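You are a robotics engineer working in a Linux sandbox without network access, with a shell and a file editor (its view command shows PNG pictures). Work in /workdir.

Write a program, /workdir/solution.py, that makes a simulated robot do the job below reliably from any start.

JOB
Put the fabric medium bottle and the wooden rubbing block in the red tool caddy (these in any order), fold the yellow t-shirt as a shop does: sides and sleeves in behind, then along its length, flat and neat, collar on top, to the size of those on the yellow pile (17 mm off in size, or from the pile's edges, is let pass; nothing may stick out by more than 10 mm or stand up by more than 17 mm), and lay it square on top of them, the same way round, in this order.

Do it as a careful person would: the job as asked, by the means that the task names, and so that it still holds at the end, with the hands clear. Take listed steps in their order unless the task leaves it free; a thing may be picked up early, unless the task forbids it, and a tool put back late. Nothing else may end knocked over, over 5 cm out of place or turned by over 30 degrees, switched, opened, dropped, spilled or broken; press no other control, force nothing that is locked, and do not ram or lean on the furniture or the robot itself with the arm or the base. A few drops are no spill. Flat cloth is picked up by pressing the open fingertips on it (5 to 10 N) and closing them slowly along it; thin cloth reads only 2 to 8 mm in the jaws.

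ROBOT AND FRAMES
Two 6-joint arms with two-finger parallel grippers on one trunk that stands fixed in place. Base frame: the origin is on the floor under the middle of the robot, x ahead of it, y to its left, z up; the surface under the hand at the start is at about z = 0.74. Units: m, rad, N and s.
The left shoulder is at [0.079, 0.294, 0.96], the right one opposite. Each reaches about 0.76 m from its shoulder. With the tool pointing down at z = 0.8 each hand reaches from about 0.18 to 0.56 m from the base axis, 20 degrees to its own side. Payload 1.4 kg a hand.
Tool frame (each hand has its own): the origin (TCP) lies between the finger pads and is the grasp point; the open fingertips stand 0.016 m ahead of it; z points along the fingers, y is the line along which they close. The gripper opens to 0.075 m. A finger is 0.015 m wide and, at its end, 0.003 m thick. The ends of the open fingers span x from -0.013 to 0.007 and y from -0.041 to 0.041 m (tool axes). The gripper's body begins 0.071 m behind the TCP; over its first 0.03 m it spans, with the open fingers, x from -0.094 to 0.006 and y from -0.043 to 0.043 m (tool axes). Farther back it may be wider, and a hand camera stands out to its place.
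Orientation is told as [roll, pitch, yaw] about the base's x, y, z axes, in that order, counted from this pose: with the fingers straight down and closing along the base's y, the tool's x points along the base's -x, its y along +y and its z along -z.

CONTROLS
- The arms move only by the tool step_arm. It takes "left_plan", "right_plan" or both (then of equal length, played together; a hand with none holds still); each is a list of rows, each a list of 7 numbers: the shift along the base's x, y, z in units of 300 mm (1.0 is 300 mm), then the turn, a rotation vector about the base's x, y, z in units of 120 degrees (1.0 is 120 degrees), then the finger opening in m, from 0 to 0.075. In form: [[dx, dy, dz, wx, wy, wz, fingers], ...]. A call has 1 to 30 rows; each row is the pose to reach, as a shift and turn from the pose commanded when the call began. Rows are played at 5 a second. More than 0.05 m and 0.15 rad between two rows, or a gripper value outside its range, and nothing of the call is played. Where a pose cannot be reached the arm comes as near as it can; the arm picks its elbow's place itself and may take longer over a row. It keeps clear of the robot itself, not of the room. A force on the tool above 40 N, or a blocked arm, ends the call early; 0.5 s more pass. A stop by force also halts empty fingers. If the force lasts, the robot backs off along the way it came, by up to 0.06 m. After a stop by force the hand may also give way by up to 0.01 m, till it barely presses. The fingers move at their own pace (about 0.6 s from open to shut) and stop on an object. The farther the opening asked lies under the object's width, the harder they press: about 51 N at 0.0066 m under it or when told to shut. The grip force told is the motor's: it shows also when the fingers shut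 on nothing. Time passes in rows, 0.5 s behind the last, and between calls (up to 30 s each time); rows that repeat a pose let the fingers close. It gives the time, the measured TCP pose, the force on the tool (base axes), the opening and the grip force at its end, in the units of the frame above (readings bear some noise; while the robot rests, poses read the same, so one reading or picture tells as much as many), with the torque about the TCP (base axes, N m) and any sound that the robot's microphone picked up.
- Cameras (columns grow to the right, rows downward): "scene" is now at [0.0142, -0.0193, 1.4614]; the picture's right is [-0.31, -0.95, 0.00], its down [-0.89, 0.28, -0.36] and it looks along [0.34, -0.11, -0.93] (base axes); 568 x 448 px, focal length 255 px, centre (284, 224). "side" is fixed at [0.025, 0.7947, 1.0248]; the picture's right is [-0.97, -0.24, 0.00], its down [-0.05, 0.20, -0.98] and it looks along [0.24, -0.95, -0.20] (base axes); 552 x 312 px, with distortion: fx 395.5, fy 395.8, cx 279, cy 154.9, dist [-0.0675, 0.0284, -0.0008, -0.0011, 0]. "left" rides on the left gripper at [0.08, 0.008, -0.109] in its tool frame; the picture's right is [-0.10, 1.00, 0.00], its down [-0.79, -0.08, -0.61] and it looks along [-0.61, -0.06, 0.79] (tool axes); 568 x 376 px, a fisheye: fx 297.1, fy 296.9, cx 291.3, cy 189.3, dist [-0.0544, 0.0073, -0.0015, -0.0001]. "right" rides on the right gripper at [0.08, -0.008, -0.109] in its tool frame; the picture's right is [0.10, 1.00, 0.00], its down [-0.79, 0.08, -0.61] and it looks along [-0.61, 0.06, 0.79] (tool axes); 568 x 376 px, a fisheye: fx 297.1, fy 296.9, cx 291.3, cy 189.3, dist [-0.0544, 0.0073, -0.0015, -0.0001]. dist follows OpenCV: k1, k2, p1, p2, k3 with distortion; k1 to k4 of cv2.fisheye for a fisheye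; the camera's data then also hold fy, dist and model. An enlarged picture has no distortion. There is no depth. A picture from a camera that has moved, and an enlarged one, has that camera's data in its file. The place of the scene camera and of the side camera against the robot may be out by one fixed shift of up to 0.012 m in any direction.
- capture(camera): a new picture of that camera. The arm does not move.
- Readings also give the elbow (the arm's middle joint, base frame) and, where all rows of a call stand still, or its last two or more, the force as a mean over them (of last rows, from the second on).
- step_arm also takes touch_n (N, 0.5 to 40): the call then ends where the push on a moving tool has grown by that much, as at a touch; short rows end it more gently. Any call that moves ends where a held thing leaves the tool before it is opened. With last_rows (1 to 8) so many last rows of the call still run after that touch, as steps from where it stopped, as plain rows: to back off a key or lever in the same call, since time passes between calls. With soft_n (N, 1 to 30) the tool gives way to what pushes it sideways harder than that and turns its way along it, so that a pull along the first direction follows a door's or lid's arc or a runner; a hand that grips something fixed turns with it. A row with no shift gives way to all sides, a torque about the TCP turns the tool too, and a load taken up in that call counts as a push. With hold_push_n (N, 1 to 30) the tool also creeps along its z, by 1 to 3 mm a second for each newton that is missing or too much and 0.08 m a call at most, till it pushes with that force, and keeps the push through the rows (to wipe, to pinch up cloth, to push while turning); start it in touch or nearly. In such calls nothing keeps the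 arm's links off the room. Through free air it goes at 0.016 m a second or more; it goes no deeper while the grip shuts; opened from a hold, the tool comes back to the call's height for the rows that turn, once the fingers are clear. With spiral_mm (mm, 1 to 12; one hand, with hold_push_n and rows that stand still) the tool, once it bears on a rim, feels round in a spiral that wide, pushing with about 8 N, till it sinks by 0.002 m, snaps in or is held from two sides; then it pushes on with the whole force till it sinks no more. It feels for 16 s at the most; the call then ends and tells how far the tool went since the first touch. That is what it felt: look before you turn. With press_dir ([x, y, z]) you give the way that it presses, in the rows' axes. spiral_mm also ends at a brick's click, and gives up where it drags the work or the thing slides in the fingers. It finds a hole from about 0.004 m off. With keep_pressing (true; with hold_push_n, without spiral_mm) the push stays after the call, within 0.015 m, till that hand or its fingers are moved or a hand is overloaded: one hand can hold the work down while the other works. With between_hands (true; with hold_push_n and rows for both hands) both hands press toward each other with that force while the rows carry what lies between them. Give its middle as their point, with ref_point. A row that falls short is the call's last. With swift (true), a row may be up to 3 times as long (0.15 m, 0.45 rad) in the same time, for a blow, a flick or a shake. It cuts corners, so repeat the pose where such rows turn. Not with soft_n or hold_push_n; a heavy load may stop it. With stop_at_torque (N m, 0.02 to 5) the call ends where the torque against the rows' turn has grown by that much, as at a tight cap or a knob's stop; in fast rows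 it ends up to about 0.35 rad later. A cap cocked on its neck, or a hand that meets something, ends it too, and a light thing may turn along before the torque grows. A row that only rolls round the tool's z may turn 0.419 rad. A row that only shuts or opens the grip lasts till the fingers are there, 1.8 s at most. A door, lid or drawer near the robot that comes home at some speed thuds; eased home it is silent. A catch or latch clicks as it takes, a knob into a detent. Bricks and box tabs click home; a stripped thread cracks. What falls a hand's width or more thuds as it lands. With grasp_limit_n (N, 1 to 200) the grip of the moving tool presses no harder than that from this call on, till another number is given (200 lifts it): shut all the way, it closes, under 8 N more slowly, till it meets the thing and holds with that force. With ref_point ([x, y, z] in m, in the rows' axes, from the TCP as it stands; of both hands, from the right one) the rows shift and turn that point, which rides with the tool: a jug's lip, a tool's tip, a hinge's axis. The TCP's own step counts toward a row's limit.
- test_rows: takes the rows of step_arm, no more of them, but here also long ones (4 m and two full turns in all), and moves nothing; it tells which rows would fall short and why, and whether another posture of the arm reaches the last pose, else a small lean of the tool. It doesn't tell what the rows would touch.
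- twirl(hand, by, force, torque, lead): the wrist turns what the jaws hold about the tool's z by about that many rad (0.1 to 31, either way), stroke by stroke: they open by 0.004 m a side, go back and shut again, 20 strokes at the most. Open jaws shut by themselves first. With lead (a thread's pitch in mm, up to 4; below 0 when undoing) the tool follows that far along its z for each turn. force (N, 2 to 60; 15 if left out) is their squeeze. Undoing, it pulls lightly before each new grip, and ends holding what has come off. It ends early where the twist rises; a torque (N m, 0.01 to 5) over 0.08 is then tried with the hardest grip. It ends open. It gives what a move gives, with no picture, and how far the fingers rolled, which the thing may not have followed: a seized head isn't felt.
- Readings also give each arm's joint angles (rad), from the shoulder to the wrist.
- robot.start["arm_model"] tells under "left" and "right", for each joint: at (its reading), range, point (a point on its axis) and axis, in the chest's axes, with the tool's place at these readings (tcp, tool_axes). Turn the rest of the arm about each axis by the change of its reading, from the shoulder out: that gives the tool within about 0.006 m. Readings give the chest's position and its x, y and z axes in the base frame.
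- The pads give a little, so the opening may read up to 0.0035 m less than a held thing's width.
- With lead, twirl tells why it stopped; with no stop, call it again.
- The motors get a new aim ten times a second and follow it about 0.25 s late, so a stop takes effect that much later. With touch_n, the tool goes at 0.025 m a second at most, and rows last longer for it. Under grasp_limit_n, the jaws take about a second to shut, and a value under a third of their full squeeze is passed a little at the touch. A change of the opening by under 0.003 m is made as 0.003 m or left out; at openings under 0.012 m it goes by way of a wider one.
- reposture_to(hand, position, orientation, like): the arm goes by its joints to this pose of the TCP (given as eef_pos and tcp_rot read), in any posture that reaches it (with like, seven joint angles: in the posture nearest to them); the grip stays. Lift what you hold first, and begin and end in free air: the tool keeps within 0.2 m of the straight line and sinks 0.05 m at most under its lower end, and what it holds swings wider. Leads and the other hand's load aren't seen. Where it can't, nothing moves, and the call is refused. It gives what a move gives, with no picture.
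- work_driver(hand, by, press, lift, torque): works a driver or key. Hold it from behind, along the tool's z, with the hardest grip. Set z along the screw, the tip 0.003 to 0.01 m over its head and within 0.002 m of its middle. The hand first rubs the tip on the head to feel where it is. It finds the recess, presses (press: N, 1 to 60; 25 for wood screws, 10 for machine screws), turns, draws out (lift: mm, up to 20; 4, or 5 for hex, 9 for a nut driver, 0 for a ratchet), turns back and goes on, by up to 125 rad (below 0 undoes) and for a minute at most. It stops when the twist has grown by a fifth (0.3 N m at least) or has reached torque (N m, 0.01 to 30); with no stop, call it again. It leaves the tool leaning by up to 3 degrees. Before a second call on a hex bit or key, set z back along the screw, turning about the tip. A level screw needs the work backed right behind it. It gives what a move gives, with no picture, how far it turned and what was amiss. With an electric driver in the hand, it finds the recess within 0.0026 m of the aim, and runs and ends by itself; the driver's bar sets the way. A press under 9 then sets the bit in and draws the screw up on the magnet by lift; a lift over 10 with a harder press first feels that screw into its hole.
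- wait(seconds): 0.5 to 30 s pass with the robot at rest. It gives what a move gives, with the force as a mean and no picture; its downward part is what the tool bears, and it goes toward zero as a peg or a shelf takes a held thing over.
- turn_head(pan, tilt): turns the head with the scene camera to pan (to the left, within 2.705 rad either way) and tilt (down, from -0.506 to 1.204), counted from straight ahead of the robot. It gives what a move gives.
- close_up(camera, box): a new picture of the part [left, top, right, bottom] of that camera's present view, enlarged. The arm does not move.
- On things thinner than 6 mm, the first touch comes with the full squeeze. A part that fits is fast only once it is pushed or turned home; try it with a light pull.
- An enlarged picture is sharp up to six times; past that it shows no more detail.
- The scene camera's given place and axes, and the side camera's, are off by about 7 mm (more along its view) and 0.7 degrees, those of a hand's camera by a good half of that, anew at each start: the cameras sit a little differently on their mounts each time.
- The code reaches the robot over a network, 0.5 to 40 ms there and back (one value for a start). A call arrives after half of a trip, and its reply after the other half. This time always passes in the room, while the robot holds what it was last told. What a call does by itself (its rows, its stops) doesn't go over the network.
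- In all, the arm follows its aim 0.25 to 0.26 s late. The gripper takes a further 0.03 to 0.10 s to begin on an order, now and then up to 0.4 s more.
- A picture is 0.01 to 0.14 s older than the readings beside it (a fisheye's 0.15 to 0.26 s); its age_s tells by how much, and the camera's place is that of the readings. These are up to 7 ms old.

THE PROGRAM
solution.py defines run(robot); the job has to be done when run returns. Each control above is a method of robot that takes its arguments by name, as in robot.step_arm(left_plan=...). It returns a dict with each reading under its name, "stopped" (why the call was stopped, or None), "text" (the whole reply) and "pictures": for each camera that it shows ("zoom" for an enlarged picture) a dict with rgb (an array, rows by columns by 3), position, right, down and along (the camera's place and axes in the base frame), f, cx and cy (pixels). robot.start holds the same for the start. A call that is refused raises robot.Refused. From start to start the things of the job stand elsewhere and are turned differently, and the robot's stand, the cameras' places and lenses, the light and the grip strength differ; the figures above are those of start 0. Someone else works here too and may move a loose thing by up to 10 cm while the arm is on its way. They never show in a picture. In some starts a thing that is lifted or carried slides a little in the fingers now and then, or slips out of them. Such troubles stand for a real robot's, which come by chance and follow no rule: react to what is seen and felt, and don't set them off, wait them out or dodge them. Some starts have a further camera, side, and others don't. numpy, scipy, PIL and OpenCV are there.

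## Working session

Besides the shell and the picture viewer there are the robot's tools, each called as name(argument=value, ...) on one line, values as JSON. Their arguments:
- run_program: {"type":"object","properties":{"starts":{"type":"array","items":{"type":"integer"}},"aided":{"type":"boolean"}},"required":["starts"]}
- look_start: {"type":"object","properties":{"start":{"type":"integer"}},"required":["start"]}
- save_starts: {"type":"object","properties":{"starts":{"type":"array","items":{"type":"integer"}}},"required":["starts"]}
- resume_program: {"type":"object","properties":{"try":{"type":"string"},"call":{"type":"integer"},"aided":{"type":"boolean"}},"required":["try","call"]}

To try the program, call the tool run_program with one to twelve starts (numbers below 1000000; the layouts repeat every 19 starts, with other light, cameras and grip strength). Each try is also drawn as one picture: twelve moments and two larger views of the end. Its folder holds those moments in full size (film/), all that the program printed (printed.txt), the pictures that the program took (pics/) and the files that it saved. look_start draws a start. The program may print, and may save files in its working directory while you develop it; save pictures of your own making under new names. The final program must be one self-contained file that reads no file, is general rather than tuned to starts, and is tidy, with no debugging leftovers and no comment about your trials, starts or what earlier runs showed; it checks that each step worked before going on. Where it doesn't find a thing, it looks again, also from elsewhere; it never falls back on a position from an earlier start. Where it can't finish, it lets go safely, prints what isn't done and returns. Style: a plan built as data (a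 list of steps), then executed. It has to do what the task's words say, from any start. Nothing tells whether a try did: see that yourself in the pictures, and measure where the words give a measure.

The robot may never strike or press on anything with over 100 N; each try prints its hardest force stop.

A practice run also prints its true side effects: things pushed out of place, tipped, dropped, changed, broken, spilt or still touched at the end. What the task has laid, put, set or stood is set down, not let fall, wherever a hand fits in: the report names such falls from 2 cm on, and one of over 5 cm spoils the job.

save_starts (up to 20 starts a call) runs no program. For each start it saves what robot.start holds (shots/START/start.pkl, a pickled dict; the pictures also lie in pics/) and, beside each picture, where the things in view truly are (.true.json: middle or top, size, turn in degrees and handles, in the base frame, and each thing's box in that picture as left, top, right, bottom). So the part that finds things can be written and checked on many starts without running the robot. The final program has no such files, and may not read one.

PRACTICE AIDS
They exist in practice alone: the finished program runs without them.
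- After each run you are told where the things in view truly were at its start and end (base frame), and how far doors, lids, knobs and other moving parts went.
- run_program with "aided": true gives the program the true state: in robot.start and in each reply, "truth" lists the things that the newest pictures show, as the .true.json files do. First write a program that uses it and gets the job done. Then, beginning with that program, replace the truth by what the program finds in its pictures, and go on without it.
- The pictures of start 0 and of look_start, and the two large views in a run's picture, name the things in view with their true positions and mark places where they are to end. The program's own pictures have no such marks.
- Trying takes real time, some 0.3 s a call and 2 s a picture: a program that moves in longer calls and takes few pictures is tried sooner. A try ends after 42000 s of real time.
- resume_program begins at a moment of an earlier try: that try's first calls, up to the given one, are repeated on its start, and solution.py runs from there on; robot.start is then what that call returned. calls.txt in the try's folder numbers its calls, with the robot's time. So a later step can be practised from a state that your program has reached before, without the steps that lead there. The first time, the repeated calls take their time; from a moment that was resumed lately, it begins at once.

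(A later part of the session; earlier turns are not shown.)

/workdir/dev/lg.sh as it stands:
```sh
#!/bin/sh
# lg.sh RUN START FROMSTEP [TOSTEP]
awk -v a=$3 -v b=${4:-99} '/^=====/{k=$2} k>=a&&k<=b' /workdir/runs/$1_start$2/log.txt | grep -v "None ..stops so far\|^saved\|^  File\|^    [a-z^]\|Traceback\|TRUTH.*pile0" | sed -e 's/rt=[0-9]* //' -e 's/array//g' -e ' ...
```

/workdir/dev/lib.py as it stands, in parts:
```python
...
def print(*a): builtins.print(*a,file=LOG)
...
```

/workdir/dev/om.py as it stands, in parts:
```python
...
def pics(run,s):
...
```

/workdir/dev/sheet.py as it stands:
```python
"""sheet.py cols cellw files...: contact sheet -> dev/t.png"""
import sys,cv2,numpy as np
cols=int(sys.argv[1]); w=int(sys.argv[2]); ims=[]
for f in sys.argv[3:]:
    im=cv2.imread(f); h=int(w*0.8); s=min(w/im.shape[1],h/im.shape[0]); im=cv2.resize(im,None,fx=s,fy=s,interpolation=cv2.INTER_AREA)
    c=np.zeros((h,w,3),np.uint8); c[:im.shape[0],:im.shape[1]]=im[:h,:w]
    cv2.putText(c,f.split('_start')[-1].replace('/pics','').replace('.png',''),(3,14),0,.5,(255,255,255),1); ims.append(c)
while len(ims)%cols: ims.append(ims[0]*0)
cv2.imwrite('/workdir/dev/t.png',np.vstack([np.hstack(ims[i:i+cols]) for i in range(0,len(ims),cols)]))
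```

```bash
cd /workdir; W=170 dev/lg.sh 037 17 9 9 | grep -v "register\|reposture\|touch_down\|press_on" | head -60; W=170 dev/lg.sh 037 12 10 10 | grep -v "register\|reposture\|touch_down\|park"; W=170 dev/lg.sh 037 40 10 10 | grep -v "register\|reposture\|touch_down\|park"| head -50
```

```text
===== 9 lay the shirt on the pile
#185 look<pile_view close_up
#187 t=227.1 move<approach n=20 L p=[ 0.5222 -0.0264 0.8118] e=[-1 2 2] lean=[-98 39 0] F=[-0.3, 0.0, 1.5] w=0.0446 g=0.0
#187 t=227.1 move<approach n=20 R p=[ 0.5144 -0.1462 0.811 ] e=[-1 2 1] lean=[77 36 0] F=[-6.5, -0.8, 0.5] w=0.0446 g=0.0
#188 sight<home_in capture
#189 sight<home_in capture
#191 t=228.3 move<approach n=2 L p=[ 0.5219 -0.0264 0.7855] e=[-3 4 -1] lean=[-98 39 0] F=[-11.9, 4.0, 1.4] w=0.0446 g=0.0
#191 t=228.3 move<approach n=2 R p=[ 0.5116 -0.148 0.7888] e=[-6 2 2] lean=[78 36 1] F=[-7.0, -1.4, 1.1] w=0.0446 g=0.0
#195 sight<pinch capture
#196 sight<pinch capture
misses {'left': ([ 0.0077, -0.0076, 0. ]), 'right': ([0.0015, 0.0006, 0. ])}
#197 t=232.5 pinch<pinch_across n=1 L p=[ 0.5244 -0.0332 0.7651] e=[ 0 -3 -8] lean=[-98 39 -4] F=[4.1, -1.3, -2.9] w=0.0446 g=0.0
#197 t=232.5 pinch<pinch_across n=1 R p=[ 0.5196 -0.1473 0.7713] e=[ 2 2 -2] lean=[78 37 -3] F=[0.2, -1.4, -2.9] w=0.0446 g=0.0
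#199 t=233.7 move<approach n=3 L p=[ 0.515 -0.0242 0.7855] e=[-2 -2 -1] lean=[-99 39 1] F=[-8.3, 5.2, -0.1] w=0.0445 g=0.0
#199 t=233.7 move<approach n=3 R p=[ 0.5161 -0.1525 0.786 ] e=[ 0 -2 -1] lean=[77 36 0] F=[-8.2, -1.0, 0.3] w=0.0446 g=0.0
#204 sight<pinch capture
#205 sight<pinch capture
misses {'left': ([-0.0093, 0.0025, 0. ]), 'right': ([ 0.0015, -0.0019, 0. ])}
#206 t=239.2 pinch<pinch_across n=1 L p=[ 0.5152 -0.0249 0.7696] e=[-2 -3 -4] lean=[-98 39 -5] F=[0.8, -0.4, -3.4] w=0.0445 g=0.1
#206 t=239.2 pinch<pinch_across n=1 R p=[ 0.5187 -0.1499 0.7698] e=[ 3 0 -3] lean=[78 36 -2] F=[0.1, -1.2, -3.2] w=0.0446 g=0.0
#208 t=240.4 move<approach n=3 L p=[ 0.5228 -0.0206 0.7852] e=[-3 4 -1] lean=[-98 39 0] F=[-9.9, 4.6, 1.4] w=0.0446 g=0.0
#208 t=240.4 move<approach n=3 R p=[ 0.514 -0.146 0.7863] e=[ 0 2 -1] lean=[77 36 0] F=[-7.8, 0.1, 0.9] w=0.0446 g=0.0
#212 sight<pinch capture
#213 sight<pinch capture
misses {'left': ([ 0.0064, -0.0006, 0. ]), 'right': ([-0.0021, 0.0015, 0. ])}
#214 t=244.7 pinch<pinch_across n=1 L p=[ 0.5277 -0.0275 0.7699] e=[ 2 -3 -3] lean=[-98 39 -3] F=[6.6, -1.6, -1.6] w=0.0446 g=0.0
#214 t=244.7 pinch<pinch_across n=1 R p=[ 0.517 -0.1456 0.7707] e=[ 3 3 -2] lean=[78 37 -1] F=[0.7, 0.0, -2.8] w=0.0446 g=0.0
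#216 t=245.9 move<approach n=2 L p=[ 0.5181 -0.0278 0.7911] e=[-2 -4 5] lean=[-99 39 1] F=[-9.8, 3.9, 1.9] w=0.0446 g=0.1
#216 t=245.9 move<approach n=2 R p=[ 0.5157 -0.1484 0.7915] e=[-1 1 5] lean=[78 36 -1] F=[-8.6, -1.1, 1.0] w=0.0446 g=0.1
#221 sight<pinch capture
#222 sight<pinch capture
misses {'left': ([-0.0041, -0.0029, 0. ]), 'right': ([ 0.0008, -0.0002, 0. ])}
#223 t=251.4 pinch<pinch_across n=1 L p=[ 0.5185 -0.0307 0.7675] e=[-1 -7 -6] lean=[-99 39 -5] F=[6.2, -2.9, -2.3] w=0.0445 g=0.0
#223 t=251.4 pinch<pinch_across n=1 R p=[ 0.5158 -0.1485 0.7711] e=[-1 1 -2] lean=[78 37 -1] F=[0.2, 0.9, -2.9] w=0.0446 g=0.1
#225 t=252.6 move<approach n=3 L p=[ 0.5203 -0.0259 0.7837] e=[-3 -5 -3] lean=[-99 39 1] F=[-9.4, 4.5, -0.2] w=0.0446 g=0.0
#225 t=252.6 move<approach n=3 R p=[ 0.5145 -0.1496 0.7897] e=[-1 0 3] lean=[77 36 0] F=[-7.2, -0.2, 1.4] w=0.0446 g=0.1
#230 t=262.6 grip<pinch n=1 L p=[ 0.5202 -0.0271 0.7454] e=[-3 -6 6] lean=[-98 39 -5] F=[1.5, 0.4, 8.1] w=0.0 g=38.8
#230 t=262.6 grip<pinch n=1 R p=[ 0.5207 -0.1471 0.7489] e=[5 2 6] lean=[78 37 -3] F=[-4.0, -0.6, 8.5] w=0.007 g=26.2
#231 t=263.6 pinch<pinch_across n=2 L p=[ 0.5208 -0.0245 0.7774] e=[-3 -3 -2] lean=[-98 39 -5] F=[8.4, -3.3, -2.4] w=0.0497 g=0.1
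#233 t=264.8 move<approach n=3 L p=[ 0.5165 -0.0236 0.7836] e=[-7 -2 -3] lean=[-99 38 0] F=[-9.7, 4.1, 1.4] w=0.0497 g=0.1
#237 sight<pinch capture
misses {'left': ([-0.0051, 0.002 , 0. ]), 'right': ([ 0.0008, -0.0002, 0. ])}
#238 t=268.9 pinch<pinch_across n=1 L p=[ 0.5177 -0.0258 0.7687] e=[-6 -4 -5] lean=[-98 38 -4] F=[0.9, -0.1, -2.8] w=0.0497 g=0.0
#240 t=270.4 move<approach n=3 L p=[ 0.5162 -0.0267 0.783 ] e=[-13 -3 -3] lean=[-99 38 2] F=[-6.6, 2.7, 0.7] w=0.0497 g=0.0
#243 sight<pinch capture
misses {'left': ([ 0.0041, -0.0047, 0. ]), 'right': ([ 0.0008, -0.0002, 0. ])}
#244 t=273.6 pinch<pinch_across n=1 L p=[ 0.5248 -0.0305 0.7698] e=[-5 -7 -3] lean=[-98 39 -3] F=[9.1, -3.7, -2.6] w=0.0497 g=0.1
#246 t=274.8 move<approach n=3 L p=[ 0.5186 -0.0186 0.7876] e=[-8 0 1] lean=[-98 39 1] F=[-9.4, 4.0, 0.8] w=0.0497 g=0.1
#251 sight<pinch capture
misses {'left': ([-0.0027, 0.003 , 0. ]), 'right': ([ 0.0008, -0.0002, 0. ])}
#252 t=280.0 pinch<pinch_across n=1 L p=[ 0.5216 -0.025 0.7714] e=[-5 -6 -2] lean=[-98 39 -4] F=[6.3, -3.9, -0.9] w=0.0497 g=0.1
#254 t=281.2 move<approach n=3 L p=[ 0.5167 -0.0271 0.7902] e=[-13 -5 4] lean=[-99 39 3] F=[-5.6, 2.2, 2.1] w=0.0497 g=0.1
#258 sight<pinch capture
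misses {'left': ([-0.0018, 0.001 , 0. ]), 'right': ([ 0.0008, -0.0002, 0. ])}
#259 t=285.4 pinch<pinch_across n=1 L p=[ 0.5232 -0.0273 0.7678] e=[-7 -6 -5] lean=[-98 38 -4] F=[2.4, -1.4, -1.9] w=0.0497 g=0.0
#261 t=286.9 move<approach n=4 L p=[ 0.5171 -0.0277 0.7859] e=[-15 -5 0] lean=[-99 39 2] F=[-10.5, 3.6, 1.4] w=0.0497 g=0.0
held {'left': ([-0.1965, 0.0561]), 'right': ([-0.198 , -0.0586])}
#266 t=292.5 grip<pinch n=1 L p=[ 0.5291 -0.0324 0.7503] e=[ -3 -10 6] lean=[-98 40 -2] F=[-8.8, 3.7, 7.7] w=0.0045 g=49.9
#268 t=296.5 move<carry_cloth n=16 L p=[ 0.3109 -0.0151 0.8337] e=[-1 -4 -1] lean=[-98 38 7] F=[-2.2, 3.1, -0.1] w=0.0042 g=50.2
#268 t=296.5 move<carry_cloth n=16 R p=[ 0.3119 -0.1301 0.8363] e=[ 4 -1 1] lean=[78 36 -7] F=[1.4, -0.1, 1.2] w=0.0069 g=25.6
===== 10 slide the pile back to its place
#249 look<see_print close_up
#251 t=275.7 move<push_pile n=25 R p=[0.3662 0.0229 0.8615] e=[-3 1 2] lean=[87 -4 -2] F=[-5.8, -7.7, -1.0] w=0.0746 g=0.1
#252 t=276.4 settle<push_pile n=1 R p=[0.369 0.0216 0.8606] e=[-3 1 1] lean=[88 -4 -3] F=[-0.1, 1.8, 1.7] w=0.0746 g=0.1
#253 t=278.1 push_pile<return_pile n=6 R p=[0.369 0.0211 0.7606] e=[-3 1 5] lean=[88 -4 -3] F=[-0.6, 0.4, 3.1] w=0.0746 g=0.0
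#259 t=287.4 push_pile<return_pile n=15 R p=[ 0.3401 -0.2296 0.7483] e=[-4 1 0] lean=[ 87 -11 1] F=[3.0, 2.8, -3.0] w=0.0746 g=0.0
#260 t=288.1 settle<push_pile n=1 R p=[ 0.3449 -0.2299 0.7488] e=[-2 2 0] lean=[ 88 -11 0] F=[-4.7, -0.1, 1.0] w=0.0746 g=0.1
#261 t=288.8 push_pile<return_pile n=1 R p=[ 0.3519 -0.2061 0.761 ] e=[4 1 0] lean=[ 89 -11 -1] F=[-3.4, -1.8, 1.2] w=0.0746 g=0.1
#265 look<see_print close_up
PILE Frame(origin=([ 0.3265, -0.3317]), angle=np.float64(-9.519154821505671)) Frame(origin=([ 0.3361, -0.611 ]), angle=np.float64(4.645670989664189))
HOOK home
#266 return_pile close_up
#267 t=297.1 return_pile wait {'seconds': 0.5}
TRUTH home yellow t-shirt {'centre': [0.32, -0.33, 0.791], 'corners': [[0.21, -0.416, 0.797], [0.412, -0.441, 0.803], [0.419, -0.23, 0.779], [0.222, -0.237, 0.787]], 'top
TRUTH home pile {'centre': [0.33, -0.338, 0.771], 'yaw': -97.0, 'tilt': 0}
#269 t=302.7 move<push_pile n=24 R p=[ 0.3436 -0.2169 0.8615] e=[-5 1 2] lean=[ 80 -11 1] F=[-0.9, -0.4, 2.3] w=0.0746 g=0.0
#270 t=303.4 settle<push_pile n=1 R p=[ 0.3485 -0.2177 0.8601] e=[-4 1 0] lean=[ 80 -12 0] F=[-6.3, -3.0, 0.2] w=0.0746 g=0.1
#271 t=305.2 push_pile<return_pile n=6 R p=[ 0.3455 -0.2201 0.757 ] e=[-7 -2 1] lean=[ 80 -12 1] F=[-0.7, -0.1, 4.1] w=0.0746 g=0.0
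#276 t=312.7 push_pile<return_pile n=12 R p=[ 0.3263 -0.4094 0.7441] e=[-6 4 -1] lean=[ 91 -11 0] F=[-3.8, 2.0, 2.9] w=0.0746 g=0.0
#277 t=313.4 settle<push_pile n=1 R p=[ 0.3316 -0.4131 0.7449] e=[-5 2 0] lean=[ 91 -11 0] F=[-3.9, 2.4, 2.5] w=0.0746 g=0.0
#278 t=314.1 push_pile<return_pile n=1 R p=[ 0.3371 -0.3904 0.7544] e=[ 1 0 -2] lean=[ 93 -11 -1] F=[0.1, -0.7, -4.2] w=0.0746 g=0.0
#282 look<see_print close_up
PILE Frame(origin=([ 0.3309, -0.502 ]), angle=np.float64(-6.109838507811636)) Frame(origin=([ 0.3361, -0.611 ]), angle=np.float64(4.645670989664189))
HOOK home
#283 return_pile close_up
#284 t=322.5 return_pile wait {'seconds': 0.5}
TRUTH home yellow t-shirt {'centre': [0.313, -0.509, 0.79], 'corners': [[0.217, -0.6, 0.804], [0.389, -0.627, 0.793], [0.419, -0.419, 0.761], [0.216, -0.418, 0.79]], 'top
TRUTH home pile {'centre': [0.316, -0.526, 0.771], 'yaw': -98.0, 'tilt': 0}
#286 t=328.2 move<push_pile n=24 R p=[ 0.3449 -0.3857 0.8611] e=[-1 1 1] lean=[ 83 -11 1] F=[-1.3, -1.0, 2.6] w=0.0746 g=0.0
#287 t=330.0 push_pile<return_pile n=6 R p=[ 0.3428 -0.3858 0.7577] e=[-3 1 2] lean=[ 84 -12 1] F=[0.4, -0.2, 3.0] w=0.0746 g=0.1
#293 t=338.2 push_pile<return_pile n=10 R p=[ 0.329 -0.5024 0.7433] e=[-3 5 -1] lean=[ 93 -22 0] F=[-3.3, 0.8, 3.5] w=0.0746 g=0.1
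#294 t=338.9 settle<push_pile n=1 R p=[ 0.3318 -0.5075 0.7446] e=[-2 4 0] lean=[ 93 -22 0] F=[-2.7, 2.0, 3.6] w=0.0746 g=0.0
#295 t=339.6 push_pile<return_pile n=1 R p=[ 0.337 -0.4869 0.7577] e=[ 4 -1 1] lean=[ 94 -23 -1] F=[3.3, -0.8, -3.9] w=0.0746 g=0.0
#300 look<see_print close_up
PILE Frame(origin=([ 0.3314, -0.5963]), angle=np.float64(-3.5766366028656105)) Frame(origin=([ 0.3361, -0.611 ]), angle=np.float64(4.645670989664189))
HOOK home
#301 return_pile close_up
#302 t=349.9 return_pile wait {'seconds': 0.5}
TRUTH home yellow t-shirt {'centre': [0.315, -0.603, 0.79], 'corners': [[0.213, -0.519, 0.789], [0.225, -0.7, 0.803], [0.399, -0.717, 0.793], [0.417, -0.506, 0.763]], 'to
TRUTH home pile {'centre': [0.32, -0.62, 0.771], 'yaw': -95.0, 'tilt': 0}
errors {'left': ([ 5.6, -9.8, -2.8, 1.3, 0. , 0.5, 3.2, 0.7, 3.3]), 'right': ([-7.9, 2.4, -6.2, -0. , -0.4, -0.1, 0.7, 0.3, 2.3])}
TRUTH (last seen) yellow t-shirt {'centre': [0.315, -0.603, 0.79], 'corners': [[0.213, -0.519, 0.789], [0.225, -0.7, 0.803], [0.399, -0.717, 0.793], [0.417, -0.506, 0.763
TRUTH (last seen) pile {'centre': [0.32, -0.62, 0.771], 'yaw': -95.0, 'tilt': 0}
===== 10 slide the pile back to its place
#269 look<see_print close_up
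#271 t=309.0 move<push_pile n=25 R p=[ 0.3461 -0.0353 0.8588] e=[-4 4 -1] lean=[ 91 -11 0] F=[-4.2, -3.9, 0.0] w=0.075 g=0.0
#272 t=309.7 settle<push_pile n=1 R p=[ 0.3501 -0.0399 0.8594] e=[-2 2 -1] lean=[ 91 -11 0] F=[-3.6, -2.3, 1.4] w=0.075 g=0.1
#273 t=311.5 push_pile<return_pile n=6 R p=[ 0.3486 -0.0429 0.7585] e=[-4 -1 3] lean=[ 92 -12 1] F=[-1.0, 0.8, 1.0] w=0.075 g=0.1
#278 t=319.6 push_pile<return_pile n=15 R p=[ 0.4026 -0.2824 0.7511] e=[0 2 1] lean=[ 96 -11 -1] F=[-3.0, 0.6, 0.4] w=0.075 g=0.1
#279 t=320.3 push_pile<return_pile n=1 R p=[ 0.4009 -0.2588 0.7594] e=[ 1 1 -2] lean=[ 98 -11 0] F=[0.9, 0.1, -3.3] w=0.075 g=0.1
#283 look<see_print close_up
PILE Frame(origin=([ 0.4057, -0.3976]), angle=np.float64(-9.559071985368696)) Frame(origin=([ 0.4272, -0.6822]), angle=np.float64(1.9342555824959198))
HOOK home
#284 return_pile close_up
#285 t=328.9 return_pile wait {'seconds': 0.5}
TRUTH home yellow t-shirt {'centre': [0.382, -0.398, 0.791], 'corners': [[0.276, -0.314, 0.793], [0.287, -0.485, 0.797], [0.473, -0.514, 0.782], [0.465, -0.281, 0.781]], 
TRUTH home pile {'centre': [0.404, -0.39, 0.771], 'yaw': -86.0, 'tilt': 0}
#287 t=334.5 move<push_pile n=24 R p=[ 0.4225 -0.2797 0.86 ] e=[-5 4 0] lean=[ 80 -11 1] F=[-1.7, -0.2, 2.4] w=0.075 g=0.0
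#288 t=335.3 settle<push_pile n=1 R p=[ 0.4296 -0.2841 0.8589] e=[-2 2 -1] lean=[ 80 -12 0] F=[-6.2, -1.4, 0.0] w=0.075 g=0.1
#289 t=337.0 push_pile<return_pile n=6 R p=[ 0.4315 -0.2909 0.7603] e=[ 0 -4 4] lean=[ 80 -14 0] F=[-0.3, -0.1, 2.8] w=0.075 g=0.0
#292 t=342.5 push_pile<return_pile n=13 R p=[ 0.4149 -0.4799 0.7663] e=[0 2 3] lean=[ 94 -12 -1] F=[-4.8, 2.7, 2.5] w=0.075 g=0.0
#293 t=343.2 push_pile<return_pile n=1 R p=[ 0.4166 -0.4581 0.7746] e=[ 4 -2 -1] lean=[ 95 -12 0] F=[4.8, -2.0, -2.3] w=0.075 g=0.1
#298 look<see_print close_up
#299 look<see_print close_up
#300 look<see_print close_up
PILE Frame(origin=([ 0.388 , -0.4582]), angle=np.float64(-8.448752799894187)) Frame(origin=([ 0.4272, -0.6822]), angle=np.float64(1.9342555824959198))
HOOK home
#301 return_pile close_up
#302 t=354.3 return_pile wait {'seconds': 0.5}
TRUTH home yellow t-shirt {'centre': [0.378, -0.587, 0.79], 'corners': [[0.277, -0.498, 0.814], [0.278, -0.669, 0.78], [0.462, -0.704, 0.753], [0.474, -0.487, 0.796]], 't
TRUTH home pile {'centre': [0.393, -0.585, 0.77], 'yaw': -92.0, 'tilt': 11}
#304 t=359.9 move<push_pile n=24 R p=[ 0.4045 -0.3414 0.8603] e=[-3 2 0] lean=[ 81 -11 1] F=[0.4, -0.2, 2.0] w=0.075 g=0.1
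#305 t=360.6 settle<push_pile n=1 R p=[ 0.4089 -0.3439 0.8595] e=[-2 2 -1] lean=[ 81 -12 0] F=[-5.9, -0.3, 0.1] w=0.075 g=0.0
#306 t=362.3 push_pile<return_pile n=6 R p=[ 0.4074 -0.3438 0.7587] e=[-3 2 3] lean=[ 81 -12 1] F=[-1.0, 0.0, 2.1] w=0.075 g=0.0
#311 t=369.4 push_pile<return_pile n=10 R p=[ 0.3774 -0.4784 0.7502] e=[1 5 1] lean=[ 97 -19 -1] F=[-3.8, 2.1, 2.4] w=0.075 g=0.0
#312 t=370.1 settle<push_pile n=1 R p=[ 0.3766 -0.4819 0.7497] e=[1 4 1] lean=[ 97 -19 -1] F=[-5.1, 3.0, 3.4] w=0.075 g=0.0
#313 t=370.9 push_pile<return_pile n=1 R p=[ 0.379 -0.461 0.7619] e=[6 0 1] lean=[ 99 -19 -1] F=[4.1, -0.7, -3.9] w=0.075 g=0.0
#318 look<see_print close_up
PILE Frame(origin=([ 0.3973, -0.5434]), angle=np.float64(-8.437661748241062)) Frame(origin=([ 0.4272, -0.6822]), angle=np.float64(1.9342555824959198))
HOOK home
#319 return_pile close_up
#320 t=381.3 return_pile wait {'seconds': 0.5}
TRUTH home yellow t-shirt {'centre': [0.388, -0.678, 0.789], 'corners': [[0.283, -0.594, 0.813], [0.292, -0.765, 0.778], [0.484, -0.784, 0.757], [0.48, -0.573, 0.798]], '
TRUTH home pile {'centre': [0.404, -0.674, 0.77], 'yaw': -90.0, 'tilt': 12}
#322 t=387.1 move<push_pile n=25 R p=[ 0.4128 -0.4255 0.8605] e=[-4 4 0] lean=[ 80 -11 1] F=[-1.1, 0.5, 2.9] w=0.075 g=0.1
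#323 t=387.8 settle<push_pile n=1 R p=[ 0.4189 -0.4305 0.8603] e=[-1 1 0] lean=[ 81 -12 0] F=[-5.8, 1.3, 0.7] w=0.075 g=0.1
#324 t=389.6 push_pile<return_pile n=6 R p=[ 0.4168 -0.43 0.7581] e=[-4 2 2] lean=[ 81 -12 1] F=[-0.1, -0.4, 2.5] w=0.075 g=0.2
#329 t=396.7 push_pile<return_pile n=10 R p=[ 0.4006 -0.5675 0.7482] e=[ 1 6 -1] lean=[ 87 -20 -1] F=[-4.0, 3.7, 1.4] w=0.075 g=0.1
#330 t=397.4 settle<push_pile n=1 R p=[ 0.4 -0.5721 0.7476] e=[ 1 6 -2] lean=[ 87 -21 -1] F=[-5.2, 4.5, 2.5] w=0.075 g=0.0
#331 t=398.1 push_pile<return_pile n=1 R p=[ 0.4031 -0.5527 0.7619] e=[3 1 0] lean=[ 88 -21 -1] F=[5.0, -1.4, -3.5] w=0.075 g=0.0
#336 look<see_print close_up
#337 look<see_print close_up
#338 look<see_print close_up
```

```bash
cd /workdir; cat dev/om.py; cat dev/an70.py; ls runs/037_start17/pics | tail -32 | tr '\n' ' '
```

```text
"""om.py RUN starts pattern(function name in log of close_up) nth box z cell cols: ortho views of the scene close-ups taken by a function in a step"""
import sys,glob,re; sys.path.insert(0,'/workdir/dev'); sys.path.insert(0,'/workdir')
from cam import load
from main import *
def pics(run,s):
    d=f'/workdir/runs/{run}_start{s}'
    ps=sorted(f for f in glob.glob(d+'/pics/*.png') if not f.split('/')[-1].startswith('000'))
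    ev=[];tag=None;step=None
    for l in open(d+'/log.txt'):
        if l.startswith('====='): step=l.split()[1]
        if l.startswith('HOOK'): tag=l.split()[1]
        m=re.search(r"rt=\d+ (\S*) (capture|close_up) \{'camera': '(\w+)'",l)
        if m: ev.append((step,tag,*m.groups()))
        if " wait {" in l: tag=None
    return list(zip(ps[len(ps)-len(ev):],ev))
def ortho(f,box,z,cell,label=''):
    p=load(f); v=View(p)
    g=np.stack(np.meshgrid(np.arange(box[1],box[0],-cell),np.arange(box[3],box[2],-cell),indexing='ij'),-1)
    px=(v.project(raised(g,z))-.5).astype(np.float32)
    im=cv2.remap(np.ascontiguousarray(p['rgb']),px[...,0],px[...,1],cv2.INTER_LINEAR)
    for x in np.arange(np.ceil(box[0]*20)/20,box[1],.05):
        for y in np.arange(np.ceil(box[2]*20)/20,box[3],.05): cv2.circle(im,(int((box[3]-y)/cell),int((box[1]-x)/cell)),1,(255,255,255),-1)
    cv2.putText(im,label,(3,14),0,.5,(255,255,255),1)
    return im
def sheet(ims,cols):
    ims=ims+[ims[0]*0]*(-len(ims)%cols)
    cv2.imwrite('/workdir/dev/t.png',np.vstack([np.hstack(ims[i:i+cols]) for i in range(0,len(ims),cols)])[...,::-1])
if __name__=='__main__':
    run,starts,keys,box,z,cell,cols=sys.argv[1:8]; ims=[]
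    for s in starts.split(','):
        P=pics(run,s)
        for key in keys.split(','):   # step number (its first close-up) or hook tag
            f=[p for p,e in P if e[3:]==('close_up','scene') and (e[0]==key and e[1] is None or e[1]==key)]
            if f: ims.append(ortho(f[0],eval(box),float(z),float(cell),f'{s}:{key}'))
    sheet(ims,int(cols))
import sys; sys.path[:0]=['/workdir/dev','/workdir']
from om import *
run=sys.argv[1]; ims=[]
for s in sys.argv[2].split(','):
    P=pics(run,s)
    fs=[p for p,e in P if e[0]=='9' and e[3:]==('close_up','scene')]
    pre=[p for p,e in P if e[0]=='7' and e[3:]==('close_up','scene')][-1]
    import pickle
    d=pickle.load(open(f'/workdir/runs/{run}_start{s}/state8.pkl','rb'))
    x,y=d['pile'].origin; a,b=d['shirt'].at((-.115,0))
    ims.append(ortho(pre,(a-.17,a+.17,b-.15,b+.15),.755,.001,s+' packet'))
    for k in (1,2,3,4,-1):
        ims.append(ortho(fs[k],(x-.14,x+.2,y-.15,y+.15),.79,.001,f'{s} {k}'))
sheet([i[:339,:299] for i in ims],6)
236_right.json 236_right.png 244_left.json 244_left.png 245_right.json 245_right.png 253_left.json 253_left.png 254_right.json 254_right.png 270_left.json 270_left.png 277_left.json 277_left.png 285_left.json 285_left.png 293_left.json 293_left.png 304_zoom.json 304_zoom.png 305_zoom.json 305_zoom.png 310_zoom.json 310_zoom.png 311_zoom.json 311_zoom.png 315_zoom.json 315_zoom.png 316_zoom.json 316_zoom.png 327_zoom.json 327_zoom.png 
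```

```bash
cd /workdir; python3 dev/an70.py 037 40,12,9,17; cp dev/t.png dev/t1.png; python3 dev/sheet.py 4 450 runs/037_start17/pics/{305,311,316}_zoom.png runs/037_start17/pics/{293,254}_*t.png $(python3 - <<'EOF'
import sys; sys.path[:0]=['/workdir/dev','/workdir']
from om import *
for s in (9,12):
    print(*[p for p,e in pics('037',s) if e[1]=='over' and e[4]=='side'])
EOF
)
```

```text
(no output)
```

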